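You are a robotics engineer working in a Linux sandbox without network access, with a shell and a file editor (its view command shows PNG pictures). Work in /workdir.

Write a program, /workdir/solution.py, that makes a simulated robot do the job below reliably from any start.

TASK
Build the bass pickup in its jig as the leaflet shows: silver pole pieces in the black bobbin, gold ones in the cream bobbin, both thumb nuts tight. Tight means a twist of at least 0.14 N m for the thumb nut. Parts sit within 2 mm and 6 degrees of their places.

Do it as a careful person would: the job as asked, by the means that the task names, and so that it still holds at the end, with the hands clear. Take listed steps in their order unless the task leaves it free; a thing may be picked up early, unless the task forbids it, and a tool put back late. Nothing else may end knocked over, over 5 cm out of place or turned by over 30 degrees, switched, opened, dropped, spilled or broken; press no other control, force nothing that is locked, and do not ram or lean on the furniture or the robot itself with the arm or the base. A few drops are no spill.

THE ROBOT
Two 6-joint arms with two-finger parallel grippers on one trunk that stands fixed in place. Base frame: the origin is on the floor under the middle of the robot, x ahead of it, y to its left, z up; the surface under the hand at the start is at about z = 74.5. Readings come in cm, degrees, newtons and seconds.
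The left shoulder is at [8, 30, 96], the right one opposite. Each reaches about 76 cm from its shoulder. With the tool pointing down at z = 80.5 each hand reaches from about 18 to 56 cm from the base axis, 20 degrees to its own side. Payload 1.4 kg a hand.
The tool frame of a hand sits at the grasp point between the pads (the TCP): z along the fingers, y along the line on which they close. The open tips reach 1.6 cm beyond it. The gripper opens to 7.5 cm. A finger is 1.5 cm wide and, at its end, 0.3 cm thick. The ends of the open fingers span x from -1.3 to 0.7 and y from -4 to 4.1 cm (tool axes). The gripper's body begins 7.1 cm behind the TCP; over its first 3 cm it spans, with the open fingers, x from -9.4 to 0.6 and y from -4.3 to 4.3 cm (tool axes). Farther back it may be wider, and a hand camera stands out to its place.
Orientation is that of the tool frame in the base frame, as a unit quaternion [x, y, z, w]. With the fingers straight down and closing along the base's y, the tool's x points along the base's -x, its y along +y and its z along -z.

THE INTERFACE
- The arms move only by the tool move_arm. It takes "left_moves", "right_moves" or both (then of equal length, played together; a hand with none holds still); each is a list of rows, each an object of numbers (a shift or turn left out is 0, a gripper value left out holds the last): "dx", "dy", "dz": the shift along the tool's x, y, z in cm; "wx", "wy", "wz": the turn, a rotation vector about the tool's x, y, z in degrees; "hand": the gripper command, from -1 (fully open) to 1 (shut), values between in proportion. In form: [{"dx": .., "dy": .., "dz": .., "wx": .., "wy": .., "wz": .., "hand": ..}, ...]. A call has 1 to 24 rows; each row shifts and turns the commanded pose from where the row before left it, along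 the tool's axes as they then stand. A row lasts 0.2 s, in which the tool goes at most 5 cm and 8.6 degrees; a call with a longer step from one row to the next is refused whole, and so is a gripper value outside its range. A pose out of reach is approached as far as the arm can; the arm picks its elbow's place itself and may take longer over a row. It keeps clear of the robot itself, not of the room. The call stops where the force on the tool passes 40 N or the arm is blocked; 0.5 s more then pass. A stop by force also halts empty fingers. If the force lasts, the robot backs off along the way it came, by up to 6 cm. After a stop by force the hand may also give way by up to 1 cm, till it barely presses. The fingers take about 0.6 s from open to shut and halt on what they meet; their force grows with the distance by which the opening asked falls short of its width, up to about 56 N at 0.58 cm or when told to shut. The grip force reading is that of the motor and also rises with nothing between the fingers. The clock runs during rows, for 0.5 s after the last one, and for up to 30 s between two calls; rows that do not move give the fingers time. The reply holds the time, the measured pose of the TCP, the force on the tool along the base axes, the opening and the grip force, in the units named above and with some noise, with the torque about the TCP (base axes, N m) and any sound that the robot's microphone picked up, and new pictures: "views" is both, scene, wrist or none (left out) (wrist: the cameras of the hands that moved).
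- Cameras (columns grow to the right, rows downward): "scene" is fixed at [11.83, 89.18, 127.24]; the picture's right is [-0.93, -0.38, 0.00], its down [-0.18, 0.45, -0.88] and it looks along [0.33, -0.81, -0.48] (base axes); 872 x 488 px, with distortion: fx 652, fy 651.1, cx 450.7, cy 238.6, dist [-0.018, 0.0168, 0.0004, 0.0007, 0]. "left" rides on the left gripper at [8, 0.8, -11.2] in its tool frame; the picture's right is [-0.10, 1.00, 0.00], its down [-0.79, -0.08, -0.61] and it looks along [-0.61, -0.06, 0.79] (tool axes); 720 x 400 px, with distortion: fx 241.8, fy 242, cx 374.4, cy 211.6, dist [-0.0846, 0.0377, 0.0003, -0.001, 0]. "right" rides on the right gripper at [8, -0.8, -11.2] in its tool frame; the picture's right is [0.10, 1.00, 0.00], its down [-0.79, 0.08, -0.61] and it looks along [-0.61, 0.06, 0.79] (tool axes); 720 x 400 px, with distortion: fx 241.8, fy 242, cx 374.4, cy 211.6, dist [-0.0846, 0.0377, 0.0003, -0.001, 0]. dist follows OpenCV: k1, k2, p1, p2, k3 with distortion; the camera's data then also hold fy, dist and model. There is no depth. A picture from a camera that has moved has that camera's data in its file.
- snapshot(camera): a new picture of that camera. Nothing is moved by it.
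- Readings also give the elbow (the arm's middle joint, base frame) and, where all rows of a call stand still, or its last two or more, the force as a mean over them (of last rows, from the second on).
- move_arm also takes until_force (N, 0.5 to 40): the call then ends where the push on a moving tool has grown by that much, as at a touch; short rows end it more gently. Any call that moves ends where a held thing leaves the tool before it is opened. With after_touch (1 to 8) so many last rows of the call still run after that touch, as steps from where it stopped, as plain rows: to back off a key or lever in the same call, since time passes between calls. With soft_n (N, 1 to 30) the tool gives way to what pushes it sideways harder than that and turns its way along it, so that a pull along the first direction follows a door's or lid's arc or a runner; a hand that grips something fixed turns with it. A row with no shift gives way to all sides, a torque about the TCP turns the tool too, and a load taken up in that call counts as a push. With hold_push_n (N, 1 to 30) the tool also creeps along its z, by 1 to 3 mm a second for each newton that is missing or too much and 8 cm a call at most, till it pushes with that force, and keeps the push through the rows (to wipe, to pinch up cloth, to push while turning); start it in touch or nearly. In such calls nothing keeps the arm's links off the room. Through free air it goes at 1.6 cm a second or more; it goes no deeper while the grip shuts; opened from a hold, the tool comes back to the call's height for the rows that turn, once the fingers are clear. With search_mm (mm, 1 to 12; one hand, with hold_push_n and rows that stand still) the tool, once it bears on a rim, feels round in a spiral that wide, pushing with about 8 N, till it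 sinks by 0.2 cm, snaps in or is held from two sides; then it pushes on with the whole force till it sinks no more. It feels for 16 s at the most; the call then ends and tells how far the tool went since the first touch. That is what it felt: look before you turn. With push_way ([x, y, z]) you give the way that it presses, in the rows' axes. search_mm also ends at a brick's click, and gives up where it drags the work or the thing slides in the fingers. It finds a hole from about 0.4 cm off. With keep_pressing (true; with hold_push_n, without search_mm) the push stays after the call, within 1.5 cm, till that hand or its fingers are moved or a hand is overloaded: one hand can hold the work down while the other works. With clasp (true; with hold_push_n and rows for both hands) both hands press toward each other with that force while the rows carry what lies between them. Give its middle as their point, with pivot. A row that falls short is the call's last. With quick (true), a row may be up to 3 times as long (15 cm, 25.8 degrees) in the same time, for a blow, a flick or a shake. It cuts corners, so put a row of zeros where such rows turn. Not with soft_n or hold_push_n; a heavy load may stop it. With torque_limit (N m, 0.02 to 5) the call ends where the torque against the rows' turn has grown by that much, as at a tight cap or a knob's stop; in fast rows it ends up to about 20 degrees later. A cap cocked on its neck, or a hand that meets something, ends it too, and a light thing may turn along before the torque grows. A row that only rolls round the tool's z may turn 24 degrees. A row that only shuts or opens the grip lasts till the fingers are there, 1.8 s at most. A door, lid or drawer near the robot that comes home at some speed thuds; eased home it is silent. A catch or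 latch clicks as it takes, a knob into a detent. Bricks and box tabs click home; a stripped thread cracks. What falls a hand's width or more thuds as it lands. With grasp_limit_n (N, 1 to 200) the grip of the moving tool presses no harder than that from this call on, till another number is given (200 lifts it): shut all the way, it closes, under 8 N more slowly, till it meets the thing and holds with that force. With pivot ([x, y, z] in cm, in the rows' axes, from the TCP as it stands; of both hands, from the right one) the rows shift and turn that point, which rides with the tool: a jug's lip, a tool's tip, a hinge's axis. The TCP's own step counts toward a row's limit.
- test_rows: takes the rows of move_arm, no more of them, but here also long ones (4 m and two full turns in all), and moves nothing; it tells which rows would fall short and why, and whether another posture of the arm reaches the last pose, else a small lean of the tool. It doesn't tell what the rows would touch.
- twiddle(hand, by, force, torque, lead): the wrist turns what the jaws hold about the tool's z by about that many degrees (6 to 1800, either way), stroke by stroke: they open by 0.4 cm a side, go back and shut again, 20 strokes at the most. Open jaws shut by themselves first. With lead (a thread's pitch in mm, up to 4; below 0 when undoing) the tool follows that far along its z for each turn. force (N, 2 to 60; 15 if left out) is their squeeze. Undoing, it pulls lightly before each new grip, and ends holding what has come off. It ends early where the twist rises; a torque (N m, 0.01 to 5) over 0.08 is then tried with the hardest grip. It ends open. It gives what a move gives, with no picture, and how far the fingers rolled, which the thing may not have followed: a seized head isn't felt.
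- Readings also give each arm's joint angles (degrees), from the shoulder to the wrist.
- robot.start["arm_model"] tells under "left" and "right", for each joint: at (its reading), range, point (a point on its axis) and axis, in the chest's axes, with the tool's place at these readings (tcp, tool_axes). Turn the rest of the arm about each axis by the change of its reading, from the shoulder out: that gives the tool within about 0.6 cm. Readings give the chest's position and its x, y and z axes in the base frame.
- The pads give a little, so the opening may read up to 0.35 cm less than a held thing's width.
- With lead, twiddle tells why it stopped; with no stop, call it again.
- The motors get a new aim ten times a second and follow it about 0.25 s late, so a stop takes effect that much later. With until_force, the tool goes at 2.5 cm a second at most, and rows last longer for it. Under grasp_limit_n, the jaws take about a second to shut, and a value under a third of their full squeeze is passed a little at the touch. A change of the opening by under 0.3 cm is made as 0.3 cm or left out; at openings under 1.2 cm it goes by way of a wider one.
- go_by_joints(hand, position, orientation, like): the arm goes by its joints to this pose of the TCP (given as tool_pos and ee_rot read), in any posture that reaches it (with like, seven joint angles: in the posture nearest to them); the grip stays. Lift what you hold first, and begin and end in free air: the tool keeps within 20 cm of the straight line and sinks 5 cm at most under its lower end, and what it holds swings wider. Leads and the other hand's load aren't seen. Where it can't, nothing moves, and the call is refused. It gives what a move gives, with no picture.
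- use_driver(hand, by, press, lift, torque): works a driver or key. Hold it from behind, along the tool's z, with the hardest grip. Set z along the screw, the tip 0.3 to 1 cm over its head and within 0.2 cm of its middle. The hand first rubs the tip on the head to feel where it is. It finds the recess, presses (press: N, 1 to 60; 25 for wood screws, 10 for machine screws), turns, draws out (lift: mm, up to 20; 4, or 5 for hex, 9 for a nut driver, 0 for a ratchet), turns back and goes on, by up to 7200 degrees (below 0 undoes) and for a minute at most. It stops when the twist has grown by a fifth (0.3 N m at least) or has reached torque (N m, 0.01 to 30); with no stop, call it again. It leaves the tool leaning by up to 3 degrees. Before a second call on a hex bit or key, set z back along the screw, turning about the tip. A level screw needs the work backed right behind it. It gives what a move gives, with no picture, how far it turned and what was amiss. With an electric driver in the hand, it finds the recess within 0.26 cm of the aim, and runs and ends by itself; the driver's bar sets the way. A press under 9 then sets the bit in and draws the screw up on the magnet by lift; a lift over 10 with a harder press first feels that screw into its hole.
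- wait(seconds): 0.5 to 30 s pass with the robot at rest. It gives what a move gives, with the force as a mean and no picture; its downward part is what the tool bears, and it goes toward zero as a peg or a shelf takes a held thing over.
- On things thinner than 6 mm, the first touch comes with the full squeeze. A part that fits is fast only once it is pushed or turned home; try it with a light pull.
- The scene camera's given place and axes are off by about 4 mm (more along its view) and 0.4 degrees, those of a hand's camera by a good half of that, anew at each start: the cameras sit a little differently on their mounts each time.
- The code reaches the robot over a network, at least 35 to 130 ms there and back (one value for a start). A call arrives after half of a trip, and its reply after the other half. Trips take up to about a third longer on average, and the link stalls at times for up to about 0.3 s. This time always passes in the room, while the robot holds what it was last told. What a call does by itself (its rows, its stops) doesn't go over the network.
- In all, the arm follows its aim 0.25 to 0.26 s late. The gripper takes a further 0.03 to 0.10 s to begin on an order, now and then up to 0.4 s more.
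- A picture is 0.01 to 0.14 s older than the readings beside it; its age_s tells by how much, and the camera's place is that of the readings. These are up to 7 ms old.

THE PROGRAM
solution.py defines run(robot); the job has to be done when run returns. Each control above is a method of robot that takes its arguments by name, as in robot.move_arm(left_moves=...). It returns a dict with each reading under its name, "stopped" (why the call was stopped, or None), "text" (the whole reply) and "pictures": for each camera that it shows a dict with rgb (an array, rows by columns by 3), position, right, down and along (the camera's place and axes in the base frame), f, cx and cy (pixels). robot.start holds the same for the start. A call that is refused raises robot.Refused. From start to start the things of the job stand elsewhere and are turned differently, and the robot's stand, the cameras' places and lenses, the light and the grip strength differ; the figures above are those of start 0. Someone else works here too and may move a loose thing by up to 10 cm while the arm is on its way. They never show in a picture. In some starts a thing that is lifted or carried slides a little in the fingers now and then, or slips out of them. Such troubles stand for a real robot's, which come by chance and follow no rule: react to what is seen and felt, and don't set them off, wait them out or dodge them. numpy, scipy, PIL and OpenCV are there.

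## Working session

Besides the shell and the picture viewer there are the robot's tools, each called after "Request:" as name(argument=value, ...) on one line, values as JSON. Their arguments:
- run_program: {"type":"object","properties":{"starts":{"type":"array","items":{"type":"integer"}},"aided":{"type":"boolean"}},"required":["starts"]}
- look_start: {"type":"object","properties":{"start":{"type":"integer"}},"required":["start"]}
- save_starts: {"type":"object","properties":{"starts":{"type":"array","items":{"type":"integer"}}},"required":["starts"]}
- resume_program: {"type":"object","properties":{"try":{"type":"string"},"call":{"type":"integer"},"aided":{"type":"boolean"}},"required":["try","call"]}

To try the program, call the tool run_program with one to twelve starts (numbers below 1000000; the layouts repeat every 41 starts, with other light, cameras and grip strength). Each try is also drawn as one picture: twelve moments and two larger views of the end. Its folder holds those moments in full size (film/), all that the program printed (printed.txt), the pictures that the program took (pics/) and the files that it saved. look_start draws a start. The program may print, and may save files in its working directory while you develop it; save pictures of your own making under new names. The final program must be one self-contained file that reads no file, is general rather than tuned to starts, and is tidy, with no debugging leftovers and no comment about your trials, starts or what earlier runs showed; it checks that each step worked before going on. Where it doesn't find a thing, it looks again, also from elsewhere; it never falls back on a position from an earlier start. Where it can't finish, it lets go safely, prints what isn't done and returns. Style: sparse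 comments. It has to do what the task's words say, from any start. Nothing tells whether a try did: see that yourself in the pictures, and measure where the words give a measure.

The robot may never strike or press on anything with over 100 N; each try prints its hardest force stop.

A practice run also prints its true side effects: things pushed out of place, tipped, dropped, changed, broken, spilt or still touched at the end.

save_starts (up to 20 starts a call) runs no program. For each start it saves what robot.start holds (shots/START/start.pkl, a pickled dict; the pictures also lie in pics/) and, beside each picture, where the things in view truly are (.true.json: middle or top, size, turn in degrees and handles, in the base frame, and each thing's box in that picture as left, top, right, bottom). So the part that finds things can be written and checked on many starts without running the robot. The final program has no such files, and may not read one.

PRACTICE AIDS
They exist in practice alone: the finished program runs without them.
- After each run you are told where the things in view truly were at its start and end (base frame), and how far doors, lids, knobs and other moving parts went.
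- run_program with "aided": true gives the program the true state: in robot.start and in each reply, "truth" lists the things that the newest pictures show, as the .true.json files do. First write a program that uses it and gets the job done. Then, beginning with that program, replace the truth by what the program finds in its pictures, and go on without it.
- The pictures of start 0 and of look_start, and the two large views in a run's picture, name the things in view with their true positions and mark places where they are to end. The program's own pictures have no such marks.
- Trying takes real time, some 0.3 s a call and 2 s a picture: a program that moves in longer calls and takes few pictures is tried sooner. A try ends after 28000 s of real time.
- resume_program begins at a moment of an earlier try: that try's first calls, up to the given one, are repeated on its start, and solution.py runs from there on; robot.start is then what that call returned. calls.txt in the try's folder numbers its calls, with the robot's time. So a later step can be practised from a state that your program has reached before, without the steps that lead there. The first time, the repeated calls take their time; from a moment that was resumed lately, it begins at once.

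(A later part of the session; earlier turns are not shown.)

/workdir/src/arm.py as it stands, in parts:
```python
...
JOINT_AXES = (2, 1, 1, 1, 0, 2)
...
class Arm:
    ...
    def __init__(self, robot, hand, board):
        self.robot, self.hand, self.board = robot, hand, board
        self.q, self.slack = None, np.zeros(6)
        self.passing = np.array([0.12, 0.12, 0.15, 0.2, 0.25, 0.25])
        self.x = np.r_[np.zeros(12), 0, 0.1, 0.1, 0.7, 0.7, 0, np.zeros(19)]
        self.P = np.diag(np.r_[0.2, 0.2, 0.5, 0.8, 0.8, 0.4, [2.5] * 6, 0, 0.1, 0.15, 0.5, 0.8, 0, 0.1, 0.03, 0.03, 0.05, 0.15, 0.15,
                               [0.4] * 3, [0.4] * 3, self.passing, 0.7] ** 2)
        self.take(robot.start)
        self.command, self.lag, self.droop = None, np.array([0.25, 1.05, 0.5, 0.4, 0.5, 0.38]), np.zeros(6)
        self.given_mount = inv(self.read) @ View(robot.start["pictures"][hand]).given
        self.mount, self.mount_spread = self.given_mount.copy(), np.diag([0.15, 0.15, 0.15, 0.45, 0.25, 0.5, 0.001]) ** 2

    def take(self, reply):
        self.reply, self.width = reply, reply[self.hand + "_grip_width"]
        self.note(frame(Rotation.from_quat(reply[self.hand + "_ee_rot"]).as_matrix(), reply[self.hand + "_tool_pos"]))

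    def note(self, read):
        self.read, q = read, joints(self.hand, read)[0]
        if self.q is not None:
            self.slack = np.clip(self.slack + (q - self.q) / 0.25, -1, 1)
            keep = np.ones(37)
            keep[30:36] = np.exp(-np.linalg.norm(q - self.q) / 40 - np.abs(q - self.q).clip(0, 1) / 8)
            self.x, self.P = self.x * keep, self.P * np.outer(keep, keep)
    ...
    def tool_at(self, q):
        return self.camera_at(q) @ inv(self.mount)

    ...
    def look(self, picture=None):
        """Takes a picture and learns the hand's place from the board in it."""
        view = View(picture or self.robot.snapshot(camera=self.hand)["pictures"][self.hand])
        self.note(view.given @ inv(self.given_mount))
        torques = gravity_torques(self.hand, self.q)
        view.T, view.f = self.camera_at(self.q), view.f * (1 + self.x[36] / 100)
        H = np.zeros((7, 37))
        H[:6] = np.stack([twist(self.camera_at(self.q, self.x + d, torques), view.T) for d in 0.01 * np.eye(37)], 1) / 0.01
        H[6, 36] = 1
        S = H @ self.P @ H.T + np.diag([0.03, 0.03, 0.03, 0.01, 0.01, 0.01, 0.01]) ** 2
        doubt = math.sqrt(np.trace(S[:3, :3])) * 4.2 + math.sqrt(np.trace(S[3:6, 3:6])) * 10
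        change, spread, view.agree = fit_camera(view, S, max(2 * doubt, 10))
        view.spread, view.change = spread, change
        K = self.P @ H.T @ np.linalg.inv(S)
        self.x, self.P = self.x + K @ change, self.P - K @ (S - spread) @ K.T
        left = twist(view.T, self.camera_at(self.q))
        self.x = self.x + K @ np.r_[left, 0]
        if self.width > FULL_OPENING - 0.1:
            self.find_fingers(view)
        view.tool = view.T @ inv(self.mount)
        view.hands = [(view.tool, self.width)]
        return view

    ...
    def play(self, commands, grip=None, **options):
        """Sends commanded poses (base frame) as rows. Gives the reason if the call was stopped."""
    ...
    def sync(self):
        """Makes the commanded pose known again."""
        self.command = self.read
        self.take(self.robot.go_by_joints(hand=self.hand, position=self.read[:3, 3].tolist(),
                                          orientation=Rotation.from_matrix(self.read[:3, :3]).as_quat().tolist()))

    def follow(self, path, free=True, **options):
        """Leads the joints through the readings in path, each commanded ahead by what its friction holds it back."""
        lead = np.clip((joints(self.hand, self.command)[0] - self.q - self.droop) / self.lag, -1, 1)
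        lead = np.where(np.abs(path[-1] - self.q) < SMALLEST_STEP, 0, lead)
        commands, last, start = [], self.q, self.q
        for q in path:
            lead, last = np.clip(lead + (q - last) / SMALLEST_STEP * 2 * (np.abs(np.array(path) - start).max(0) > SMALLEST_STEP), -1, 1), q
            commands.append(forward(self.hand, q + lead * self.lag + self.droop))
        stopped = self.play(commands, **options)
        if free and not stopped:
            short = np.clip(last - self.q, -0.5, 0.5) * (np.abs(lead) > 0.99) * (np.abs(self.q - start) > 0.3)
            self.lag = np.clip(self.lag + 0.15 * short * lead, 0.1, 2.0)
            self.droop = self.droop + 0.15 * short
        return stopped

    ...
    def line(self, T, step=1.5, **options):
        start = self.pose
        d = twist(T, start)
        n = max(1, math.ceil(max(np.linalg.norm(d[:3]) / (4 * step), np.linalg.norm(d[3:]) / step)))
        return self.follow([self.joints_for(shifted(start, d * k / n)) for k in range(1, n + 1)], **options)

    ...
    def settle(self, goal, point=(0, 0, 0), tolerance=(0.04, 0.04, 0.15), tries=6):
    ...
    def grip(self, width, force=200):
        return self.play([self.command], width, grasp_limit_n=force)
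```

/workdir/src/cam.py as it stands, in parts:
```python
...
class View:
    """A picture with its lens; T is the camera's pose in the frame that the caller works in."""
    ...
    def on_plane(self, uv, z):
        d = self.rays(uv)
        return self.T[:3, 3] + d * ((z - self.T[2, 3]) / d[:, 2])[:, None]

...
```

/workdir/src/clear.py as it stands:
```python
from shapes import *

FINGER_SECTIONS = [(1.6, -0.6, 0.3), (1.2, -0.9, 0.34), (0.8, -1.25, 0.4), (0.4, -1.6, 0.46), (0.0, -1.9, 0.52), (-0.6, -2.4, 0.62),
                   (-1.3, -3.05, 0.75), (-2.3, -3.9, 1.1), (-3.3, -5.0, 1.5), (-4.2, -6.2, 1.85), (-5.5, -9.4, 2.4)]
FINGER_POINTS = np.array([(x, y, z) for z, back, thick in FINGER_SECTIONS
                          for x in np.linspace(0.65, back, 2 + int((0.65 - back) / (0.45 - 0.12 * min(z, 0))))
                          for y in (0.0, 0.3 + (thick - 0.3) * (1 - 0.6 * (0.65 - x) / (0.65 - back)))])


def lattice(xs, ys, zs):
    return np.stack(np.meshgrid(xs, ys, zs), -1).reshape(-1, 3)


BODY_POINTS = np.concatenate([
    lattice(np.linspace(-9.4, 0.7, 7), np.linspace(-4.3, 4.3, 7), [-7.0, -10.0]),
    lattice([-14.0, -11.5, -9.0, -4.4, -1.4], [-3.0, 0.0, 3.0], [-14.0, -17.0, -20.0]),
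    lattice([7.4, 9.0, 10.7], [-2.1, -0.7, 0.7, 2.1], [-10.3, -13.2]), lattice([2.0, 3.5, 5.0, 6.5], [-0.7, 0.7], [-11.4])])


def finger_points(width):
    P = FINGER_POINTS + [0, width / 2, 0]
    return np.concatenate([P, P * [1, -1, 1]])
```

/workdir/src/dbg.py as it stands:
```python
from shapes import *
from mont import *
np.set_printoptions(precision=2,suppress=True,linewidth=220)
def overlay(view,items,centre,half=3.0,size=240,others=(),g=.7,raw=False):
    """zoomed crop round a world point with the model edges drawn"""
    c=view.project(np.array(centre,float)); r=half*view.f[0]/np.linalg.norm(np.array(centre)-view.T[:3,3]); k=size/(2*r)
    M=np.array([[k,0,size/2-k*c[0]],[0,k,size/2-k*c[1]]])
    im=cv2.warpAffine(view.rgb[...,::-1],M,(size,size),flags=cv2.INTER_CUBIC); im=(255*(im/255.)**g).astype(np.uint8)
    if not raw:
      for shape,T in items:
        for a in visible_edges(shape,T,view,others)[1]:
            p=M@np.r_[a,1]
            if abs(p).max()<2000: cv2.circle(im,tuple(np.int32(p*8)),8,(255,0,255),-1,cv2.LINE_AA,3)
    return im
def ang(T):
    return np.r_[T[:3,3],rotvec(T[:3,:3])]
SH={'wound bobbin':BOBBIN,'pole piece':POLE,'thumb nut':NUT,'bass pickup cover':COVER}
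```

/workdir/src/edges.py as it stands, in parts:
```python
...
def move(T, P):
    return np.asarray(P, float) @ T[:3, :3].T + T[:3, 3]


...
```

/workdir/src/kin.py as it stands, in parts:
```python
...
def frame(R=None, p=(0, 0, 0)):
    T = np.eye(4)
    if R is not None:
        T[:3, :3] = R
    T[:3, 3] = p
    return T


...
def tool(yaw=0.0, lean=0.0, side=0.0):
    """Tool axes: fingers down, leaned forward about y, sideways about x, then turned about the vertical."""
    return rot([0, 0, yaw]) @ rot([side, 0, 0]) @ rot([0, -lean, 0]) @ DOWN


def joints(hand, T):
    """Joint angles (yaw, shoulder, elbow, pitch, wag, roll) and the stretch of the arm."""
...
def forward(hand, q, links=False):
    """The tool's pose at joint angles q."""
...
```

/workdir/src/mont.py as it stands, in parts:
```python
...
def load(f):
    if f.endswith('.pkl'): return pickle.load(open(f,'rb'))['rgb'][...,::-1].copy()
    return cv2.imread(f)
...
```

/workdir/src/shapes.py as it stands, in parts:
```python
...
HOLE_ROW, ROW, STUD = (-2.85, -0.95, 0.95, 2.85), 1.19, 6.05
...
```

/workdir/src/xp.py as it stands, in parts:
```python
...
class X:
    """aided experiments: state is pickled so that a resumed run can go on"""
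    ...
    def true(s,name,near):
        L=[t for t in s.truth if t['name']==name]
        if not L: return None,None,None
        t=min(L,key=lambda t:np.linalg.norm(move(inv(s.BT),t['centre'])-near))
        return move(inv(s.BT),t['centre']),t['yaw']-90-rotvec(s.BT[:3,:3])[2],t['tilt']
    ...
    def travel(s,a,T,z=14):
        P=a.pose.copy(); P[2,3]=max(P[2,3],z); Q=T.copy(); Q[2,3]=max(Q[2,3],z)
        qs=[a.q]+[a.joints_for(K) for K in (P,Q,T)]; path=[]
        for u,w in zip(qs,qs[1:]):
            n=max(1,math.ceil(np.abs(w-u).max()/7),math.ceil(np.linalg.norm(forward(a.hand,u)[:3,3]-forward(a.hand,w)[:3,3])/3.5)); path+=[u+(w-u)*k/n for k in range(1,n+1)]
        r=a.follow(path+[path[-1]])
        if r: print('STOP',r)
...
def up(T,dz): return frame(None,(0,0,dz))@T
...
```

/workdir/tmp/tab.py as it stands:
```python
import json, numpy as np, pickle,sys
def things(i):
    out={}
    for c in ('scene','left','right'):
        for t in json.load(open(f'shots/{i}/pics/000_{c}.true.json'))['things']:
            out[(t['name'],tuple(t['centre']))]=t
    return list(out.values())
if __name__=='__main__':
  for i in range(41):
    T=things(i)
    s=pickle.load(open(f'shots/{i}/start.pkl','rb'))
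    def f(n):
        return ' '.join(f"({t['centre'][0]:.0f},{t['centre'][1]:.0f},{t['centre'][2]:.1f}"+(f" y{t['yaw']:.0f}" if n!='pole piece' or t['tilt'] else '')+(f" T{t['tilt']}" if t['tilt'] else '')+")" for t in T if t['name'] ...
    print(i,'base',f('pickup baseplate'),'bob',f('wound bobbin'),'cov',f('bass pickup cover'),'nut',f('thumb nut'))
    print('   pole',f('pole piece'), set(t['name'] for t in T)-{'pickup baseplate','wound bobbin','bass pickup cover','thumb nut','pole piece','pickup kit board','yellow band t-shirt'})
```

```bash
cd /workdir; python - <<'E'
import re
s=open('src/arm.py').read()
s=s.replace('''        self.reply, self.width = reply, reply[self.hand + "_grip_width"]
        self.note(frame(Rotation.from_quat(reply[self.hand + "_ee_rot"]).as_matrix(), reply[self.hand + "_tool_pos"]))

    def note(self, read):
        self.read, q = read, joints(self.hand, read)[0]
        if self.q is not None:
''','''        self.reply, self.width = reply, reply[self.hand + "_grip_width"]
        s, a = SIDE[self.hand], reply[self.hand + "_joint angles"]
        q = np.array([-s * a[0], a[1], a[3], a[4], s * (a[5] - 90), s * a[6]])
        T, chain = forward(self.hand, q, True)
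        J = np.radians([np.cross(link[:3, k], T[:3, 3] - link[:3, 3]) for link, k in zip(chain, JOINT_AXES)]).T
        q = q + J.T @ np.linalg.solve(J @ J.T + 0.04 * np.eye(3), reply[self.hand + "_tool_pos"] - T[:3, 3])
        self.read = forward(self.hand, q)
        if self.q is not None:
''')
s=s.replace('''        self.note(view.given @ inv(self.given_mount))
''','')
s=s.replace('''self.command, self.lag, self.droop = None, np.array([0.25, 1.05, 0.5, 0.4, 0.5, 0.38]), np.zeros(6)''','''self.command, self.lag = None, np.array([0.3, 1.05, 0.5, 0.4, 0.5, 0.42])''')
s=s.replace(" - self.q - self.droop) / self.lag"," - self.q) / self.lag").replace("q + lead * self.lag + self.droop","q + lead * self.lag")
s=s.replace('''        if free and not stopped:
            short = np.clip(last - self.q, -0.5, 0.5) * (np.abs(lead) > 0.99) * (np.abs(self.q - start) > 0.3)
            self.lag = np.clip(self.lag + 0.15 * short * lead, 0.1, 2.0)
            self.droop = self.droop + 0.15 * short
''','''        if free and not stopped and last[2] > 50:
            short = np.clip(last - self.q, -0.5, 0.5) * (np.abs(lead) > 0.99) * (np.abs(self.q - start) > 1.0)
            self.lag = np.clip(self.lag + 0.15 * short * lead, 0.1, 2.0)
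''')
open('src/arm.py','w').write(s)
E
cat > solution.py <<'E'
import sys
sys.path.insert(0,'/workdir/src')
from xp import *
from clear import *
def run(robot):
    x=X(robot,'/workdir/runs/016_start0/over.state'); a=x.A['left']; H=x.keep['H']; rng=np.random.default_rng(1)
    hole=frame(None,(-ROW,.95,3.6+1.1)); tip=move(H,[0,0,-1.1]); o=np.array([-ROW,.95,3.6])
    def sink(dz):
        here=move(a.pose,tip); q=a.q.copy(); q[1]+=dz/(move(a.tool_at(q+[0,1,0,0,0,0]),tip)-here)[2]; return q
    def tr(): 
        v=x.look(a,''); p=x.true('pole piece',v.tool[:3,3]); b=x.true('wound bobbin',v.tool[:3,3]); return f"seen {move(a.pose,tip)-o} pole {p[0]} {p[2]} bob {b[0]} {b[2]}"
    for n in range(16):
        ang_=rng.uniform(0,6.28); r=.16+.06*(n//8)
        goal=frame(None,(r*np.cos(ang_)+.08,r*np.sin(ang_),0))@hole
        a.line(up(goal,.6)@inv(H)); x.look(a,'hover'); ok=a.settle(move(goal,[0,0,-1.1+.3]),tip,(.06,.06,.2),4); 
        h=move(a.pose,tip)[2]-3.6
        a.follow([sink(-h/2),sink(-h-.4)],free=False); print('== try',n,tr())
        if move(a.pose,tip)[2]>3.45:
          t0=a.reply['time_s']
          if n%2:
            a.take(x.move_arm(left_moves=[{}]*3,hold_push_n=4,search_mm=3.5,push_way=(a.read[:3,:3].T@[0,0,-1]).tolist())); print('  builtin',a.reply['stopped'],[l for l in a.reply['text'].split('\n') if ':' not in l[:25]],a.reply['time_s']-t0); a.sync(); print('  ',tr())
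          else:
            c0=joints('left',a.command)[0]; here=move(a.pose,tip)
            J=np.stack([move(a.tool_at(a.q+np.eye(6)[j]*.1),tip)-here for j in (0,1,3)],1)/.1
            for rad in (.1,.2,.3):
                cs=[]
                for t in np.linspace(0,2*np.pi,9):
                    d=np.zeros(6); d[[0,1,3]]=np.linalg.solve(J,[rad*np.cos(t),rad*np.sin(t),0]); d[[0,3]]+=np.clip(d[[0,3]]/.05,-1,1)*a.lag[[0,3]]
                    cs.append(forward('left',c0+d))
                a.play(cs+[forward('left',c0)]); print('  wiggle',rad,a.reply['left_ft_force'],tr())
                if move(a.pose,tip)[2]<3.45: break
        a.line(up(a.pose,4.4-move(a.pose,tip)[2]),.4); print('   up',tr())
    sys.stdout=x.out
E
```

```text
(no output)
```

Request:
resume_program(try="016_start0", call=134, aided=true)

```text
start 0: the program ran to its end; ended at 400 s after 207 calls; force stops 0; side effects: bp pole silver is still touched; picture: runs/024_start0/film.png
truly, at the start (base frame, cm): wound bobbin middle [38.6, 30.0, 76.0], turned 79.0 degrees; pole piece middle [47.1, 21.5, 76.5], turned -180.0 degrees; pole piece middle [35.7, -21.8, 75.6], turned 71.0 degrees; pole piece middle [48.8, 47.9, 75.6], turned 6.0 degrees; pole piece middle [37.8, 20.1, 76.5], turned 158.0 degrees; wound bobbin middle [57.3, 14.7, 76.0], turned 99.0 degrees; pole piece middle [28.6, -11.8, 75.6], turned -88.0 degrees; pole piece middle [30.2, 2.8, 75.6], turned -21.0 degrees; pole piece middle [42.8, 3.8, 76.5], turned 109.0 degrees; pole piece middle [29.2, 14.9, 75.6], turned -11.0 degrees; bass pickup cover middle [60.7, -8.7, 76.4], turned -115.0 degrees; thumb nut middle [48.6, -15.4, 76.4], turned -23.0 degrees; thumb nut middle [46.4, -0.1, 76.5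], turned 63.0 degrees; pickup baseplate middle [49.5, 10.0, 78.2], turned -90.0 degrees; pickup kit board middle [49.5, 10.0, 76.1], turned -90.0 degrees; yellow band t-shirt middle [51.2, 60.8, 78.0], its own corners (two of the hem, then the upper outer ends) [[55.4, 63.4, 74.6], [51.5, 59.7, 74.6], [39.9, 63.5, 74.6], [48.2, 64.4, 74.6]], the middle of its top edge [48.1, 62.9, 80.3], 16% lying open
truly, at the end (base frame, cm): wound bobbin middle [48.3, 10.0, 78.3], turned 90.0 degrees; pole piece middle [47.1, 21.5, 76.5], turned -180.0 degrees; pole piece middle [35.7, -21.8, 75.6], turned 71.0 degrees; pole piece middle [48.8, 47.9, 75.6], turned 6.0 degrees; pole piece middle [48.0, 11.0, 80.7], turned 159.0 degrees; wound bobbin middle [57.3, 14.7, 76.0], turned 99.0 degrees; pole piece middle [28.6, -11.8, 75.6], turned -88.0 degrees; pole piece middle [30.2, 2.8, 75.6], turned -21.0 degrees; pole piece middle [42.8, 3.8, 76.5], turned 109.0 degrees; pole piece middle [29.2, 14.9, 75.6], turned -11.0 degrees; bass pickup cover middle [60.7, -8.7, 76.4], turned -115.0 degrees; thumb nut middle [48.6, -15.4, 76.4], turned -23.0 degrees; thumb nut middle [46.6, -0.1, 76.4], turned 27.0 degrees; pickup baseplate middle [49.5, 9.9, 78.2], turned -90.0 degrees; pickup kit board middle [49.5, 10.0, 76.1], turned -90.0 degrees; pickup leaflet middle [78.0, 10.0, 87.8], turned -90.0 degrees
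```

```bash
cd /workdir; grep -v '^  v' runs/024_start0/log.txt | sed 's/  */ /g' | cut -c1-260
```

```text
== try 0 seen [-0.23 -0.04 0.02] pole [-1.4 0.9 4.7] 1 bob [-1.2 0. 2.9] 0
 wiggle 0.1 [-3.6, 1.9, 3.3] seen [-0.22 -0.05 0.02] pole [-1.4 0.9 4.7] 1 bob [-1.2 0. 2.9] 0
 wiggle 0.2 [-4.2, 2.5, 2.5] seen [-0.17 -0.07 0.02] pole [-1.4 0.8 4.7] 1 bob [-1.2 0. 2.9] 0
 wiggle 0.3 [2.4, -0.4, 2.7] seen [-0.04 -0.07 -0.04] pole [-1.2 0.8 4.6] 1 bob [-1.2 -0.1 2.9] 0
 up seen [-0.17 -0.01 0.52] pole [-1.3 0.9 5.2] 1 bob [-1.2 -0.1 2.9] 0
== try 1 seen [-0.01 -0.04 -0.08] pole [-1.2 0.9 4.6] 1 bob [-1.2 -0.1 2.9] 0
 builtin None ["left joints allow a turn about the tool's z of: [140.0, -90.0]", 'the left tool went since the first touch: [0.0, -0.03, 0.0]'] 18.30000000000001
 seen [ 0.07 -0.06 -1.09] pole [-1.1 0.8 3.6] 1 bob [-1.2 -0.1 2.9] 0
 up seen [ 0.08 -0.06 0.62] pole [-1.1 0.8 5.3] 1 bob [-1.2 -0.1 2.9] 0
== try 2 seen [0.06 0.17 0.03] pole [-1.1 1.1 4.7] 1 bob [-1.2 -0.1 2.9] 0
 wiggle 0.1 [-2.2, 1.1, 2.5] seen [0.08 0.17 0.02] pole [-1.1 1.1 4.7] 1 bob [-1.2 -0.1 2.9] 0
 wiggle 0.2 [0.7, -0.2, 3.8] seen [0.16 0.13 0.03] pole [-1. 1. 4.7] 1 bob [-1.1 -0.1 2.9] 0
 wiggle 0.3 [-1.1, 0.4, 4.3] seen [0.17 0.13 0.03] pole [-1. 1. 4.7] 1 bob [-1.1 -0.1 2.9] 0
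 up seen [-0.03 0.23 0.48] pole [-1.2 1.1 5.1] 1 bob [-1.1 -0.1 2.9] 0
== try 3 seen [ 0.03 0.04 -0.24] pole [-1.2 0.9 4.4] 1 bob [-1.1 0. 2.9] 0
 up seen [-0.06 0.07 0.55] pole [-1.2 0.9 5.3] 1 bob [-1.2 0. 2.9] 0
== try 4 seen [-0.26 0.13 0.03] pole [-1.4 1. 4.7] 1 bob [-1.2 0. 2.9] 0
 wiggle 0.1 [2.0, 0.4, 3.7] seen [-0.24 0.12 0.03] pole [-1.4 1. 4.7] 1 bob [-1.2 0. 2.9] 0
 wiggle 0.2 [0.5, -1.1, 5.7] seen [-0.23 0.12 0.02] pole [-1.4 1. 4.7] 1 bob [-1.2 0. 2.9] 0
 wiggle 0.3 [1.6, 0.6, 3.5] seen [-0.21 0.11 0.03] pole [-1.4 1. 4.7] 1 bob [-1.2 0. 2.9] 0
 up seen [-0.47 0.24 0.41] pole [-1.6 1.1 5.1] 2 bob [-1.2 0. 2.9] 0
== try 5 seen [-0.41 0.22 0.03] pole [-1.6 1.1 4.7] 1 bob [-1.2 0. 2.9] 0
 builtin None ["left joints allow a turn about the tool's z of: [140.0, -90.0]", 'the left tool went since the first touch: [-0.01, -0.04, -0.02]'] 17.30000000000001
 seen [-0.32 0.17 0.03] pole [-1.5 1.1 4.7] 1 bob [-1.1 0. 2.9] 0
 up seen [-0.59 0.29 0.39] pole [-1.8 1.2 5.1] 0 bob [-1.1 0. 2.9] 0
== try 6 seen [ 0.05 -0.06 -0.13] pole [-1.2 0.8 4.4] 1 bob [-1.2 -0.1 3. ] 0
 wiggle 0.1 [1.8, -0.7, 0.8] seen [ 0.02 -0.04 -0.76] pole [-1.2 0.8 3.9] 1 bob [-1.2 -0.1 2.9] 0
 up seen [-0.11 0.02 0.53] pole [-1.3 0.9 5.2] 1 bob [-1.2 -0.1 2.9] 0
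== try 7 seen [-0.14 0.05 0.02] pole [-1.3 1. 4.7] 1 bob [-1.2 -0.1 2.9] 0
 builtin stopped in row 3 (left hand): it sank and bears again, or is held from two sides; the commanded pose is now the measured one ["left joints allow a turn about the tool's z of: [140.0, -90.0]", 'the left tool went since the first touch: [0.07, -0.04, -1
 seen [ 0.02 0.01 -1.07] pole [-1.2 0.9 3.6] 1 bob [-1.2 0. 2.9] 0
 up seen [-0.12 0.07 0.41] pole [-1.3 1. 5.1] 1 bob [-1.2 -0.1 2.9] 0
== try 8 seen [-0.17 -0.02 0.02] pole [-1.4 0.9 4.7] 1 bob [-1.2 -0.1 2.9] 0
 wiggle 0.1 [-2.2, 0.8, 4.6] seen [-0.15 -0.03 0.02] pole [-1.3 0.9 4.7] 2 bob [-1.2 -0.1 2.9] 0
 wiggle 0.2 [-1.7, 0.1, 4.3] seen [-0.15 -0.03 0.02] pole [-1.3 0.9 4.7] 2 bob [-1.2 -0.1 2.9] 0
 wiggle 0.3 [0.2, 0.0, 3.4] seen [-0.13 -0.04 0.02] pole [-1.3 0.9 4.7] 2 bob [-1.2 -0.1 2.9] 0
 up seen [-0.45 0.11 0.41] pole [-1.6 1. 5.1] 3 bob [-1.2 -0.1 2.9] 0
== try 9 seen [0.11 0.16 0.02] pole [-1.1 1.1 4.7] 2 bob [-1.2 -0.1 2.9] 0
 builtin None ["left joints allow a turn about the tool's z of: [140.0, -90.0]", 'the left tool went since the first touch: [-0.01, -0.03, -0.02]'] 17.399999999999977
 seen [0.2 0.12 0.01] pole [-1. 1. 4.7] 1 bob [-1.1 -0.1 2.9] 0
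 up seen [-0.01 0.23 0.4 ] pole [-1.2 1.1 5.1] 1 bob [-1.1 -0.1 2.9] 0
== try 10 seen [-0.02 -0.16 0.02] pole [-1.2 0.7 4.7] 1 bob [-1.1 -0.1 2.9] 0
 wiggle 0.1 [-4.0, 2.2, 3.2] seen [-0.02 -0.17 0.02] pole [-1.2 0.7 4.7] 1 bob [-1.1 -0.1 2.9] 0
 wiggle 0.2 [-0.9, 0.2, 2.1] seen [ 0.04 -0.19 0.03] pole [-1.2 0.7 4.7] 1 bob [-1.1 -0.1 2.9] 0
 wiggle 0.3 [1.3, -0.4, 3.2] seen [ 0.05 -0.2 0.03] pole [-1.1 0.7 4.7] 1 bob [-1.1 -0.1 2.9] 0
 up seen [-0.1 -0.13 0.44] pole [-1.3 0.8 5.1] 2 bob [-1.1 -0.1 2.9] 0
== try 11 seen [-0.24 -0.04 0.01] pole [-1.4 0.8 4.7] 1 bob [-1.1 -0.1 2.9] 0
 builtin None ["left joints allow a turn about the tool's z of: [140.0, -90.0]", 'the left tool went since the first touch: [0.0, -0.04, -0.01]'] 17.599999999999966
 seen [-0.14 -0.11 0.02] pole [-1.4 0.8 4.7] 1 bob [-1.1 -0.1 2.9] 0
 up seen [-0.24 -0.05 0.44] pole [-1.5 0.8 5.1] 0 bob [-1.1 -0.1 2.9] 0
== try 12 seen [-0.16 0.25 0.01] pole [-1.4 1.1 4.7] 1 bob [-1.1 -0.1 2.9] 0
 wiggle 0.1 [-1.7, 1.6, 4.5] seen [-0.15 0.25 0.01] pole [-1.3 1.1 4.7] 1 bob [-1.1 -0.1 2.9] 0
 wiggle 0.2 [-1.4, 0.1, 3.6] seen [-0.12 0.26 0.01] pole [-1.3 1.1 4.7] 1 bob [-1.1 -0.1 2.9] 0
 wiggle 0.3 [-3.7, 1.2, 5.0] seen [0.05 0.23 0. ] pole [-1.1 1.1 4.7] 1 bob [-1.1 -0.1 2.9] 0
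 up seen [-0.27 0.4 0.25] pole [-1.4 1.3 5. ] 2 bob [-1.1 -0.1 2.9] 0
== try 13 seen [-0.02 -0.11 -0. ] pole [-1.2 0.8 4.7] 1 bob [-1.1 -0.1 2.9] 0
 builtin stopped in row 3 (left hand): it sank and bears again, or is held from two sides; the commanded pose is now the measured one ["left joints allow a turn about the tool's z of: [140.0, -90.0]", 'the left tool went since the first touch: [-0.01, 0.19, -1
 seen [ 0. 0.06 -1.09] pole [-1.2 1. 3.6] 1 bob [-1.2 0. 2.9] 0
 up seen [-0.14 0.12 0.49] pole [-1.3 1. 5.2] 1 bob [-1.2 0. 2.9] 0
== try 14 seen [-0.23 0.23 0.01] pole [-1.4 1.1 4.7] 1 bob [-1.2 0. 2.9] 0
 wiggle 0.1 [2.1, -1.7, 3.7] seen [-0.17 0.21 0.01] pole [-1.4 1.1 4.7] 2 bob [-1.2 0. 2.9] 0
 wiggle 0.2 [2.0, -0.7, 5.9] seen [-0.15 0.2 0.01] pole [-1.3 1.1 4.7] 1 bob [-1.2 0. 2.9] 0
 wiggle 0.3 [1.4, -0.4, 3.1] seen [-0.13 0.2 0.01] pole [-1.3 1.1 4.7] 1 bob [-1.2 0. 2.9] 0
 up seen [-0.29 0.27 0.71] pole [-1.5 1.2 5.4] 2 bob [-1.2 0. 2.9] 0
== try 15 seen [-0.27 0.09 0. ] pole [-1.5 1. 4.7] 2 bob [-1.2 0. 2.9] 0
 builtin None ["left joints allow a turn about the tool's z of: [140.0, -90.0]", 'the left tool went since the first touch: [0.0, -0.04, -0.01]'] 17.0
 seen [-0.18 0.02 0.01] pole [-1.4 0.9 4.7] 0 bob [-1.2 0. 2.9] 0
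 up seen [-0.3 0.08 0.6 ] pole [-1.5 1. 5.3] 1 bob [-1.2 0. 2.9] 0
```

```bash
cd /workdir; cat > solution.py <<'E'
import sys
sys.path.insert(0,'/workdir/src')
from xp import *
def run(robot):
    x=X(robot); rng=np.random.default_rng(0); h='left'; a=x.A[h]; a.grip(1.0)
    B=x.B
    for T in (frame(tool(-25,12),(48,10,86)),frame(tool(-25,38),(58,5,86))):
      x.travel(a,inv(B)@T); q0=a.q.copy(); print('posture',a.q,joints(h,a.read)[1])
      def entry(q):
        p=forward(h,q)[:3,3]; s=forward(h,q+[0,.1,0,0,0,0])[:3,3]-p
        return (p+s*(85.5-p[2])/s[2])[:2]
      for name,js,beta in (('A',[0,3],1),('B',[0,3],.5),('C',[0,2],1),('D',[0,2],.5),('E',[5,3],.5),('F',[5,2],.5)):
        out=[]
        for n in range(7):
            goal=entry(q0)+rng.uniform(-.25,.25,2); b=np.full(2,beta*1.); ms=[]
            for k in range(12):
                miss=goal-entry(a.q); ms.append(np.linalg.norm(miss))
                if ms[-1]<.04: break
                J=np.stack([entry(a.q+np.eye(6)[j]*.1)-entry(a.q) for j in js],1)/.1
                d=np.linalg.solve(J,miss); on=np.abs(d)*np.linalg.norm(J,axis=0)>.025
                c=a.q.copy(); c[js]+=on*(d+np.sign(d)*b*a.lag[js]); c[1]+=.3*(-1)**k
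                before=a.q; a.play([forward(h,c)]); moved=(a.q-before)[js]/d
                b=np.where(on&(moved<.3),b+.2,beta)
            out.append(k); print('   ',name,' '.join('%d'%(100*m) for m in ms),'z',round(a.read[2,3],2))
        print(name,out,np.mean(out))
    sys.stdout=x.out
E
```

```text
(no output)
```

Request:
run_program(starts=[0,8], aided=true)

```text
start 0: the program ran to its end; ended at 407 s after 491 calls; force stops 0; side effects: none; picture: runs/025_start0/film.png
truly, at the start (base frame, cm): wound bobbin middle [38.6, 30.0, 76.0], turned 79.0 degrees; pole piece middle [47.1, 21.5, 76.5], turned -180.0 degrees; pole piece middle [35.7, -21.8, 75.6], turned 71.0 degrees; pole piece middle [48.8, 47.9, 75.6], turned 6.0 degrees; pole piece middle [37.8, 20.1, 76.5], turned 158.0 degrees; wound bobbin middle [57.3, 14.7, 76.0], turned 99.0 degrees; pole piece middle [28.6, -11.8, 75.6], turned -88.0 degrees; pole piece middle [30.2, 2.8, 75.6], turned -21.0 degrees; pole piece middle [42.8, 3.8, 76.5], turned 109.0 degrees; pole piece middle [29.2, 14.9, 75.6], turned -11.0 degrees; bass pickup cover middle [60.7, -8.7, 76.4], turned -115.0 degrees; thumb nut middle [48.6, -15.4, 76.4], turned -23.0 degrees; thumb nut middle [46.4, -0.1, 76.5], turned 63.0 degrees; pickup baseplate middle [49.5, 10.0, 78.2], turned -90.0 degrees; pickup kit board middle [49.5, 10.0, 76.1], turned -90.0 degrees; yellow band t-shirt middle [51.2, 60.8, 78.0], its own corners (two of the hem, then the upper outer ends) [[55.4, 63.4, 74.6], [51.5, 59.7, 74.6], [39.9, 63.5, 74.6], [48.2, 64.4, 74.6]], the middle of its top edge [48.1, 62.9, 80.3], 16% lying open
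truly, at the end (base frame, cm): wound bobbin middle [38.6, 30.0, 76.0], turned 79.0 degrees; pole piece middle [47.1, 21.5, 76.5], turned -180.0 degrees; pole piece middle [35.7, -21.8, 75.6], turned 71.0 degrees; pole piece middle [48.8, 47.9, 75.6], turned 6.0 degrees; pole piece middle [37.8, 20.1, 76.5], turned 158.0 degrees; wound bobbin middle [57.3, 14.7, 76.0], turned 99.0 degrees; pole piece middle [28.6, -11.8, 75.6], turned -88.0 degrees; pole piece middle [30.2, 2.8, 75.6], turned -21.0 degrees; pole piece middle [42.8, 3.8, 76.5], turned 109.0 degrees; pole piece middle [29.2, 14.9, 75.6], turned -11.0 degrees; bass pickup cover middle [60.7, -8.7, 76.4], turned -115.0 degrees; thumb nut middle [48.6, -15.4, 76.4], turned -23.0 degrees; thumb nut middle [46.4, -0.1, 76.5], turned 63.0 degrees; pickup baseplate middle [49.5, 10.0, 78.2], turned -90.0 degrees; pickup kit board middle [49.5, 10.0, 76.1], turned -90.0 degrees; pickup leaflet middle [78.0, 10.0, 87.8], turned -90.0 degrees

start 8: the program ran to its end; ended at 435 s after 561 calls; force stops 0; side effects: none; picture: runs/025_start8/film.png
truly, at the start (base frame, cm): wound bobbin middle [36.6, 36.3, 76.0], turned 155.0 degrees; pole piece middle [46.3, 25.4, 76.5], turned 81.0 degrees; pole piece middle [39.2, 7.7, 76.5], turned -17.0 degrees; pole piece middle [38.5, 28.6, 76.5], turned 32.0 degrees; pole piece middle [40.1, 41.4, 76.5], turned 112.0 degrees; wound bobbin middle [58.5, 16.9, 76.0], turned 75.0 degrees; pole piece middle [33.8, -3.8, 75.0], turned 92.0 degrees; pole piece middle [37.0, -5.8, 76.5], turned -1.0 degrees; pole piece middle [39.7, -4.0, 76.5], turned 123.0 degrees; pole piece middle [41.6, 26.0, 76.5], turned -90.0 degrees; bass pickup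 cover middle [53.5, -5.6, 76.4], turned 66.0 degrees; thumb nut middle [40.1, 17.1, 76.4], turned -177.0 degrees; thumb nut middle [48.8, -16.1, 76.0], turned -89.0 degrees; pickup baseplate middle [49.5, 15.0, 78.2], turned -90.0 degrees; pickup kit board middle [49.5, 15.0, 76.1], turned -90.0 degrees; piano eighth octave c key middle [62.6, -47.5, 72.7], slid to -0.0 (shut 0.0, open 1.0)
truly, at the end (base frame, cm): wound bobbin middle [36.6, 36.3, 76.0], turned 155.0 degrees; pole piece middle [46.3, 25.4, 76.5], turned 81.0 degrees; pole piece middle [39.2, 7.7, 76.5], turned -17.0 degrees; pole piece middle [38.5, 28.6, 76.5], turned 32.0 degrees; pole piece middle [40.1, 41.4, 76.5], turned 112.0 degrees; wound bobbin middle [58.5, 16.9, 76.0], turned 75.0 degrees; pole piece middle [33.8, -3.8, 75.0], turned 92.0 degrees; pole piece middle [37.0, -5.8, 76.5], turned -1.0 degrees; pole piece middle [39.7, -4.0, 76.5], turned 123.0 degrees; pole piece middle [41.6, 26.0, 76.5], turned -90.0 degrees; bass pickup cover middle [53.5, -5.6, 76.4], turned 66.0 degrees; thumb nut middle [40.1, 17.1, 76.4], turned -177.0 degrees; thumb nut middle [48.8, -16.1, 76.0], turned -89.0 degrees; pickup baseplate middle [49.5, 15.0, 78.2], turned -90.0 degrees; pickup kit board middle [49.5, 15.0, 76.1], turned -90.0 degrees; pickup leaflet middle [76.4, 17.0, 87.8], turned -91.0 degrees
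truly, parts that move: piano eighth octave c key slides from 0 (shut) to 10 (open) mm: -0 at the start, -0 to -0 on the way, -0 at the end
```

```bash
cd /workdir; grep -hv '^  ' runs/025_start*/log.txt; grep '^  ' runs/025_start0/log.txt | head -42 | cut -c4-
```

```text
posture [-28.14  49.87  60.65  59.06   1.22   1.99] 47.36498129410893
A [11, 1, 4, 11, 11, 9, 11] 8.285714285714286
B [2, 6, 5, 4, 3, 6, 5] 4.428571428571429
C [10, 11, 11, 11, 11, 11, 11] 10.857142857142858
D [3, 3, 1, 6, 4, 1, 9] 3.857142857142857
E [8, 10, 2, 2, 2, 3, 3] 4.285714285714286
F [3, 6, 1, 2, 3, 2, 1] 2.5714285714285716
posture [-28.28  52.2   62.64  27.94   1.71   1.9 ] 47.00181876929978
A [11, 11, 11, 11, 1, 11, 11] 9.571428571428571
B [3, 7, 1, 3, 9, 1, 6] 4.285714285714286
C [11, 11, 1, 0, 2, 11, 4] 5.714285714285714
D [11, 2, 2, 8, 5, 11, 0] 5.571428571428571
E [2, 4, 3, 6, 5, 3, 4] 3.857142857142857
F [3, 3, 1, 8, 4, 1, 2] 3.142857142857143
posture [-27.19  43.92  68.8   51.79   0.8    1.2 ] 45.78539464583855
A [11, 3, 2, 11, 11, 11, 11] 8.571428571428571
B [3, 1, 11, 7, 8, 1, 5] 5.142857142857143
C [11, 2, 2, 5, 1, 11, 9] 5.857142857142857
D [5, 3, 2, 10, 7, 3, 8] 5.428571428571429
E [2, 5, 3, 1, 5, 2, 3] 3.0
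F [11, 3, 3, 6, 3, 2, 1] 4.142857142857143
posture [-27.35  47.27  69.29  21.6    1.49   1.4 ] 45.683725881859864
A [11, 11, 11, 11, 2, 11, 11] 9.714285714285714
B [6, 11, 2, 6, 6, 11, 11] 7.571428571428571
C [11, 11, 11, 11, 11, 11, 5] 10.142857142857142
D [6, 8, 11, 11, 6, 3, 3] 6.857142857142857
E [6, 3, 6, 4, 2, 6, 1] 4.0
F [7, 5, 2, 9, 4, 2, 10] 5.571428571428571
 A 13 12 15 8 12 12 15 11 14 11 21 11 z 85.85
 A 46 2 z 85.85
 A 56 12 26 7 2 z 85.5
 A 14 11 10 11 12 9 14 11 19 11 9 11 z 84.74
 A 13 7 14 9 15 17 9 5 4 10 9 13 z 84.39
 A 54 8 22 9 17 21 26 5 21 3 z 83.9
 A 6 20 8 19 20 25 8 18 4 17 10 9 z 83.63
 B 10 8 2 z 83.66
 B 20 5 5 4 9 4 1 z 83.73
 B 29 7 4 10 9 3 z 83.61
 B 16 6 9 6 1 z 83.61
 B 42 20 7 3 z 83.52
 B 10 8 7 12 8 6 2 z 83.21
 B 33 11 13 5 4 2 z 83.12
 C 21 11 10 12 8 13 10 10 9 15 3 z 83.46
 C 16 8 14 6 20 16 10 13 23 8 16 7 z 83.06
 C 34 6 10 20 19 7 14 7 9 12 22 5 z 82.22
 C 40 20 17 10 19 4 22 9 25 21 19 9 z 82.53
 C 19 17 7 7 14 9 15 12 8 15 13 14 z 82.08
 C 49 6 26 13 5 19 15 16 10 20 22 16 z 82.32
 C 7 26 6 17 8 16 12 16 6 20 21 8 z 81.84
 D 19 7 9 3 z 81.88
 D 26 9 10 1 z 81.61
 D 14 3 z 81.59
 D 16 9 8 7 10 4 0 z 81.4
 D 45 7 20 5 3 z 81.85
 D 7 3 z 81.82
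 D 27 15 6 4 16 14 9 4 6 1 z 81.52
 E 31 10 9 7 4 5 8 9 3 z 81.11
 E 39 13 6 6 10 4 5 9 5 5 3 z 80.97
 E 12 5 2 z 80.98
 E 22 23 2 z 80.97
 E 9 5 3 z 80.95
 E 17 6 6 1 z 80.89
 E 41 9 4 2 z 80.87
 F 42 5 6 3 z 80.77
 F 7 7 6 6 4 4 1 z 80.47
 F 28 2 z 80.59
 F 26 4 2 z 80.44
 F 33 18 7 3 z 80.7
 F 13 4 0 z 80.4
 F 19 1 z 80.17
```

```bash
cd /workdir; df -h . | tail -1; cat > tmp/a.py <<'E'
import sys; sys.path[:0]=['/workdir/src','/workdir/tmp']
from xp import *
from tab import things
from collections import defaultdict
D=defaultdict(list)
for i in range(41):
    T=things(i); b=[t for t in T if t['name']=='pickup kit board'][0]; B=frame(rot([0,0,b['yaw']+90]),(*b['centre'][:2],75.4))
    for t in T: D[t['name']].append(np.r_[move(inv(B),t['centre']),t.get('size',[0,0,0])])
for k,v in D.items(): v=np.array(v); print(k,len(v),v.min(0),v.max(0))
print([t for t in things(0) if 'shirt' in t['name']])
s=pickle.load(open('shots/0/start.pkl','rb')); v=View(s['pictures']['scene'])
for z in (74.5,76,77,78,80): print(z,v.on_plane([(592,460),(682,125),(592,470),(700,372),(765,377),(735,300)],z)[:,:2].ravel())
E
python tmp/a.py
```

```text
/dev/vda        252G  2.4G   79G   3% /Traceback (most recent call last):
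  File "/workdir/tmp/a.py", line 7, in <module>
    T=things(i); b=[t for t in T if t['name']=='pickup kit board'][0]; B=frame(rot([0,0,b['yaw']+90]),(*b['centre'][:2],75.4))
                   ~~~~~~~~~~~~~~~~~~~~~~~~~~~~~~~~~~~~~~~~~~~~~~~^^^
IndexError: list index out of range
```

View /workdir/shots/35/pics/000_scene.png

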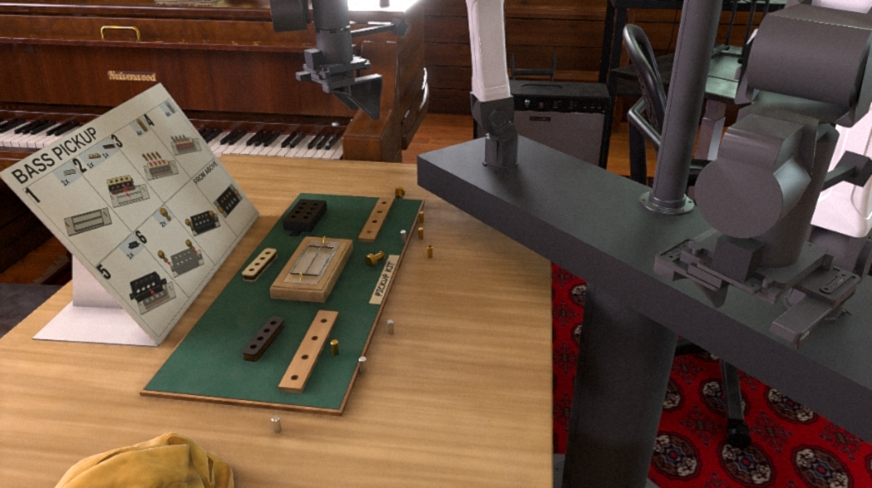

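```bash
cd /workdir; cat > tmp/a.py <<'E'
import sys; sys.path[:0]=['/workdir/src','/workdir/tmp']
from xp import *
from tab import things
from collections import defaultdict
D=defaultdict(list)
for i in range(41):
    T=things(i); b=[t for t in T if t['name'] in('pickup kit board','pickup baseplate')]
    if not b: continue
    b=b[0]; B=frame(rot([0,0,b['yaw']+90]),(*b['centre'][:2],75.4))
    for t in T: D[t['name']].append(np.r_[move(inv(B),t['centre']),t.get('size',[0,0,0])])
for k,v in D.items(): v=np.array(v); print(k,len(v),v.min(0),v.max(0))
print([t for t in things(0) if 'shirt' in t['name']])
s=pickle.load(open('shots/35/start.pkl','rb')); v=View(s['pictures']['scene'])
for z in (82,84,86,88,90): print(z,v.on_plane([(500,165),(668,205),(418,153),(478,138),(860,420),(418,186)],z)[:,:2].ravel())
print(v.on_plane([(553,487),(550,260),(415,163),(218,155),(0,345),(65,285)],74.5)[:,:2].ravel())
E
python tmp/a.py
```

```text
wound bobbin 80 [-22.84  -1.3   -0.3    8.8    2.2    1.3 ] [15.6 35.   0.6  8.8  2.2  1.3]
pole piece 320 [-23.76 -33.2   -0.4    1.     1.     2.2 ] [ 3.1 39.2  1.1  1.   1.   2.2]
bass pickup cover 40 [  3.8  -21.99   1.    13.8    5.4    2.  ] [12.73 -4.9   1.   13.8   5.4   2.  ]
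thumb nut 80 [-19.6  -37.05   0.1    2.2    2.2    3.  ] [-0.1  3.9  1.5  2.2  2.2  3. ]
pickup baseplate 40 [-0.  -0.   2.8 13.8  5.6  1.6] [ 0.   0.   2.8 13.8  5.6  1.6]
pickup kit board 40 [-0.  -0.   0.7 62.  27.   3.2] [ 0.   0.   0.7 62.  27.   3.2]
yellow band t-shirt 5 [ 1.7 50.8  2.6  0.   0.   0. ] [ 1.7 50.8  2.6  0.   0.   0. ]
pickup leaflet 3 [26.8   0.07 12.4  42.   19.3  26.5 ] [28.71  0.78 12.4  42.   19.3  26.5 ]
piano eighth octave c key 3 [ 13.1 -62.5  -2.7   0.    0.    0. ] [ 13.1 -62.5  -2.7   0.    0.    0. ]
[{'name': 'yellow band t-shirt', 'centre': [51.2, 60.8, 78.0], 'corners': [[48.1, 49.9, 74.7], [60.3, 63.4, 79.0], [51.0, 70.4, 79.0], [39.7, 62.7, 74.9]], 'top_z': 84.2, 'own_corners': [[55.4, 63.4, 74.6], [51.5, 59.7, 74.6], [39.9, 63.5, 74.6], [48.2, 64.4, 74.6]], 'lies_open': 0.16, 'neck': [48.1, 62.9, 80.3]}]
82 [ -1.27 -37.14 -12.63  -3.95   8.23 -53.27  -8.29 -52.7   16.65  41.75  18.47 -38.71]
84 [  2.09 -33.46  -8.82  -1.59  11.21 -48.95  -4.65 -48.4   19.3   42.3   21.04 -34.97]
86 [  5.44 -29.78  -5.01   0.77  14.19 -44.63  -1.02 -44.11  21.94  42.85  23.61 -31.23]
88 [  8.8  -26.1   -1.2    3.14  17.17 -40.31   2.62 -39.81  24.59  43.39  26.18 -27.48]
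90 [ 12.16 -22.42   2.6    5.5   20.15 -35.99   6.25 -35.51  27.23  43.94  28.76 -23.74]
[ 44.3   23.53   8.98 -11.78   1.49 -64.42  37.21 -98.94  89.68 -43.25  79.08 -55.45]
```

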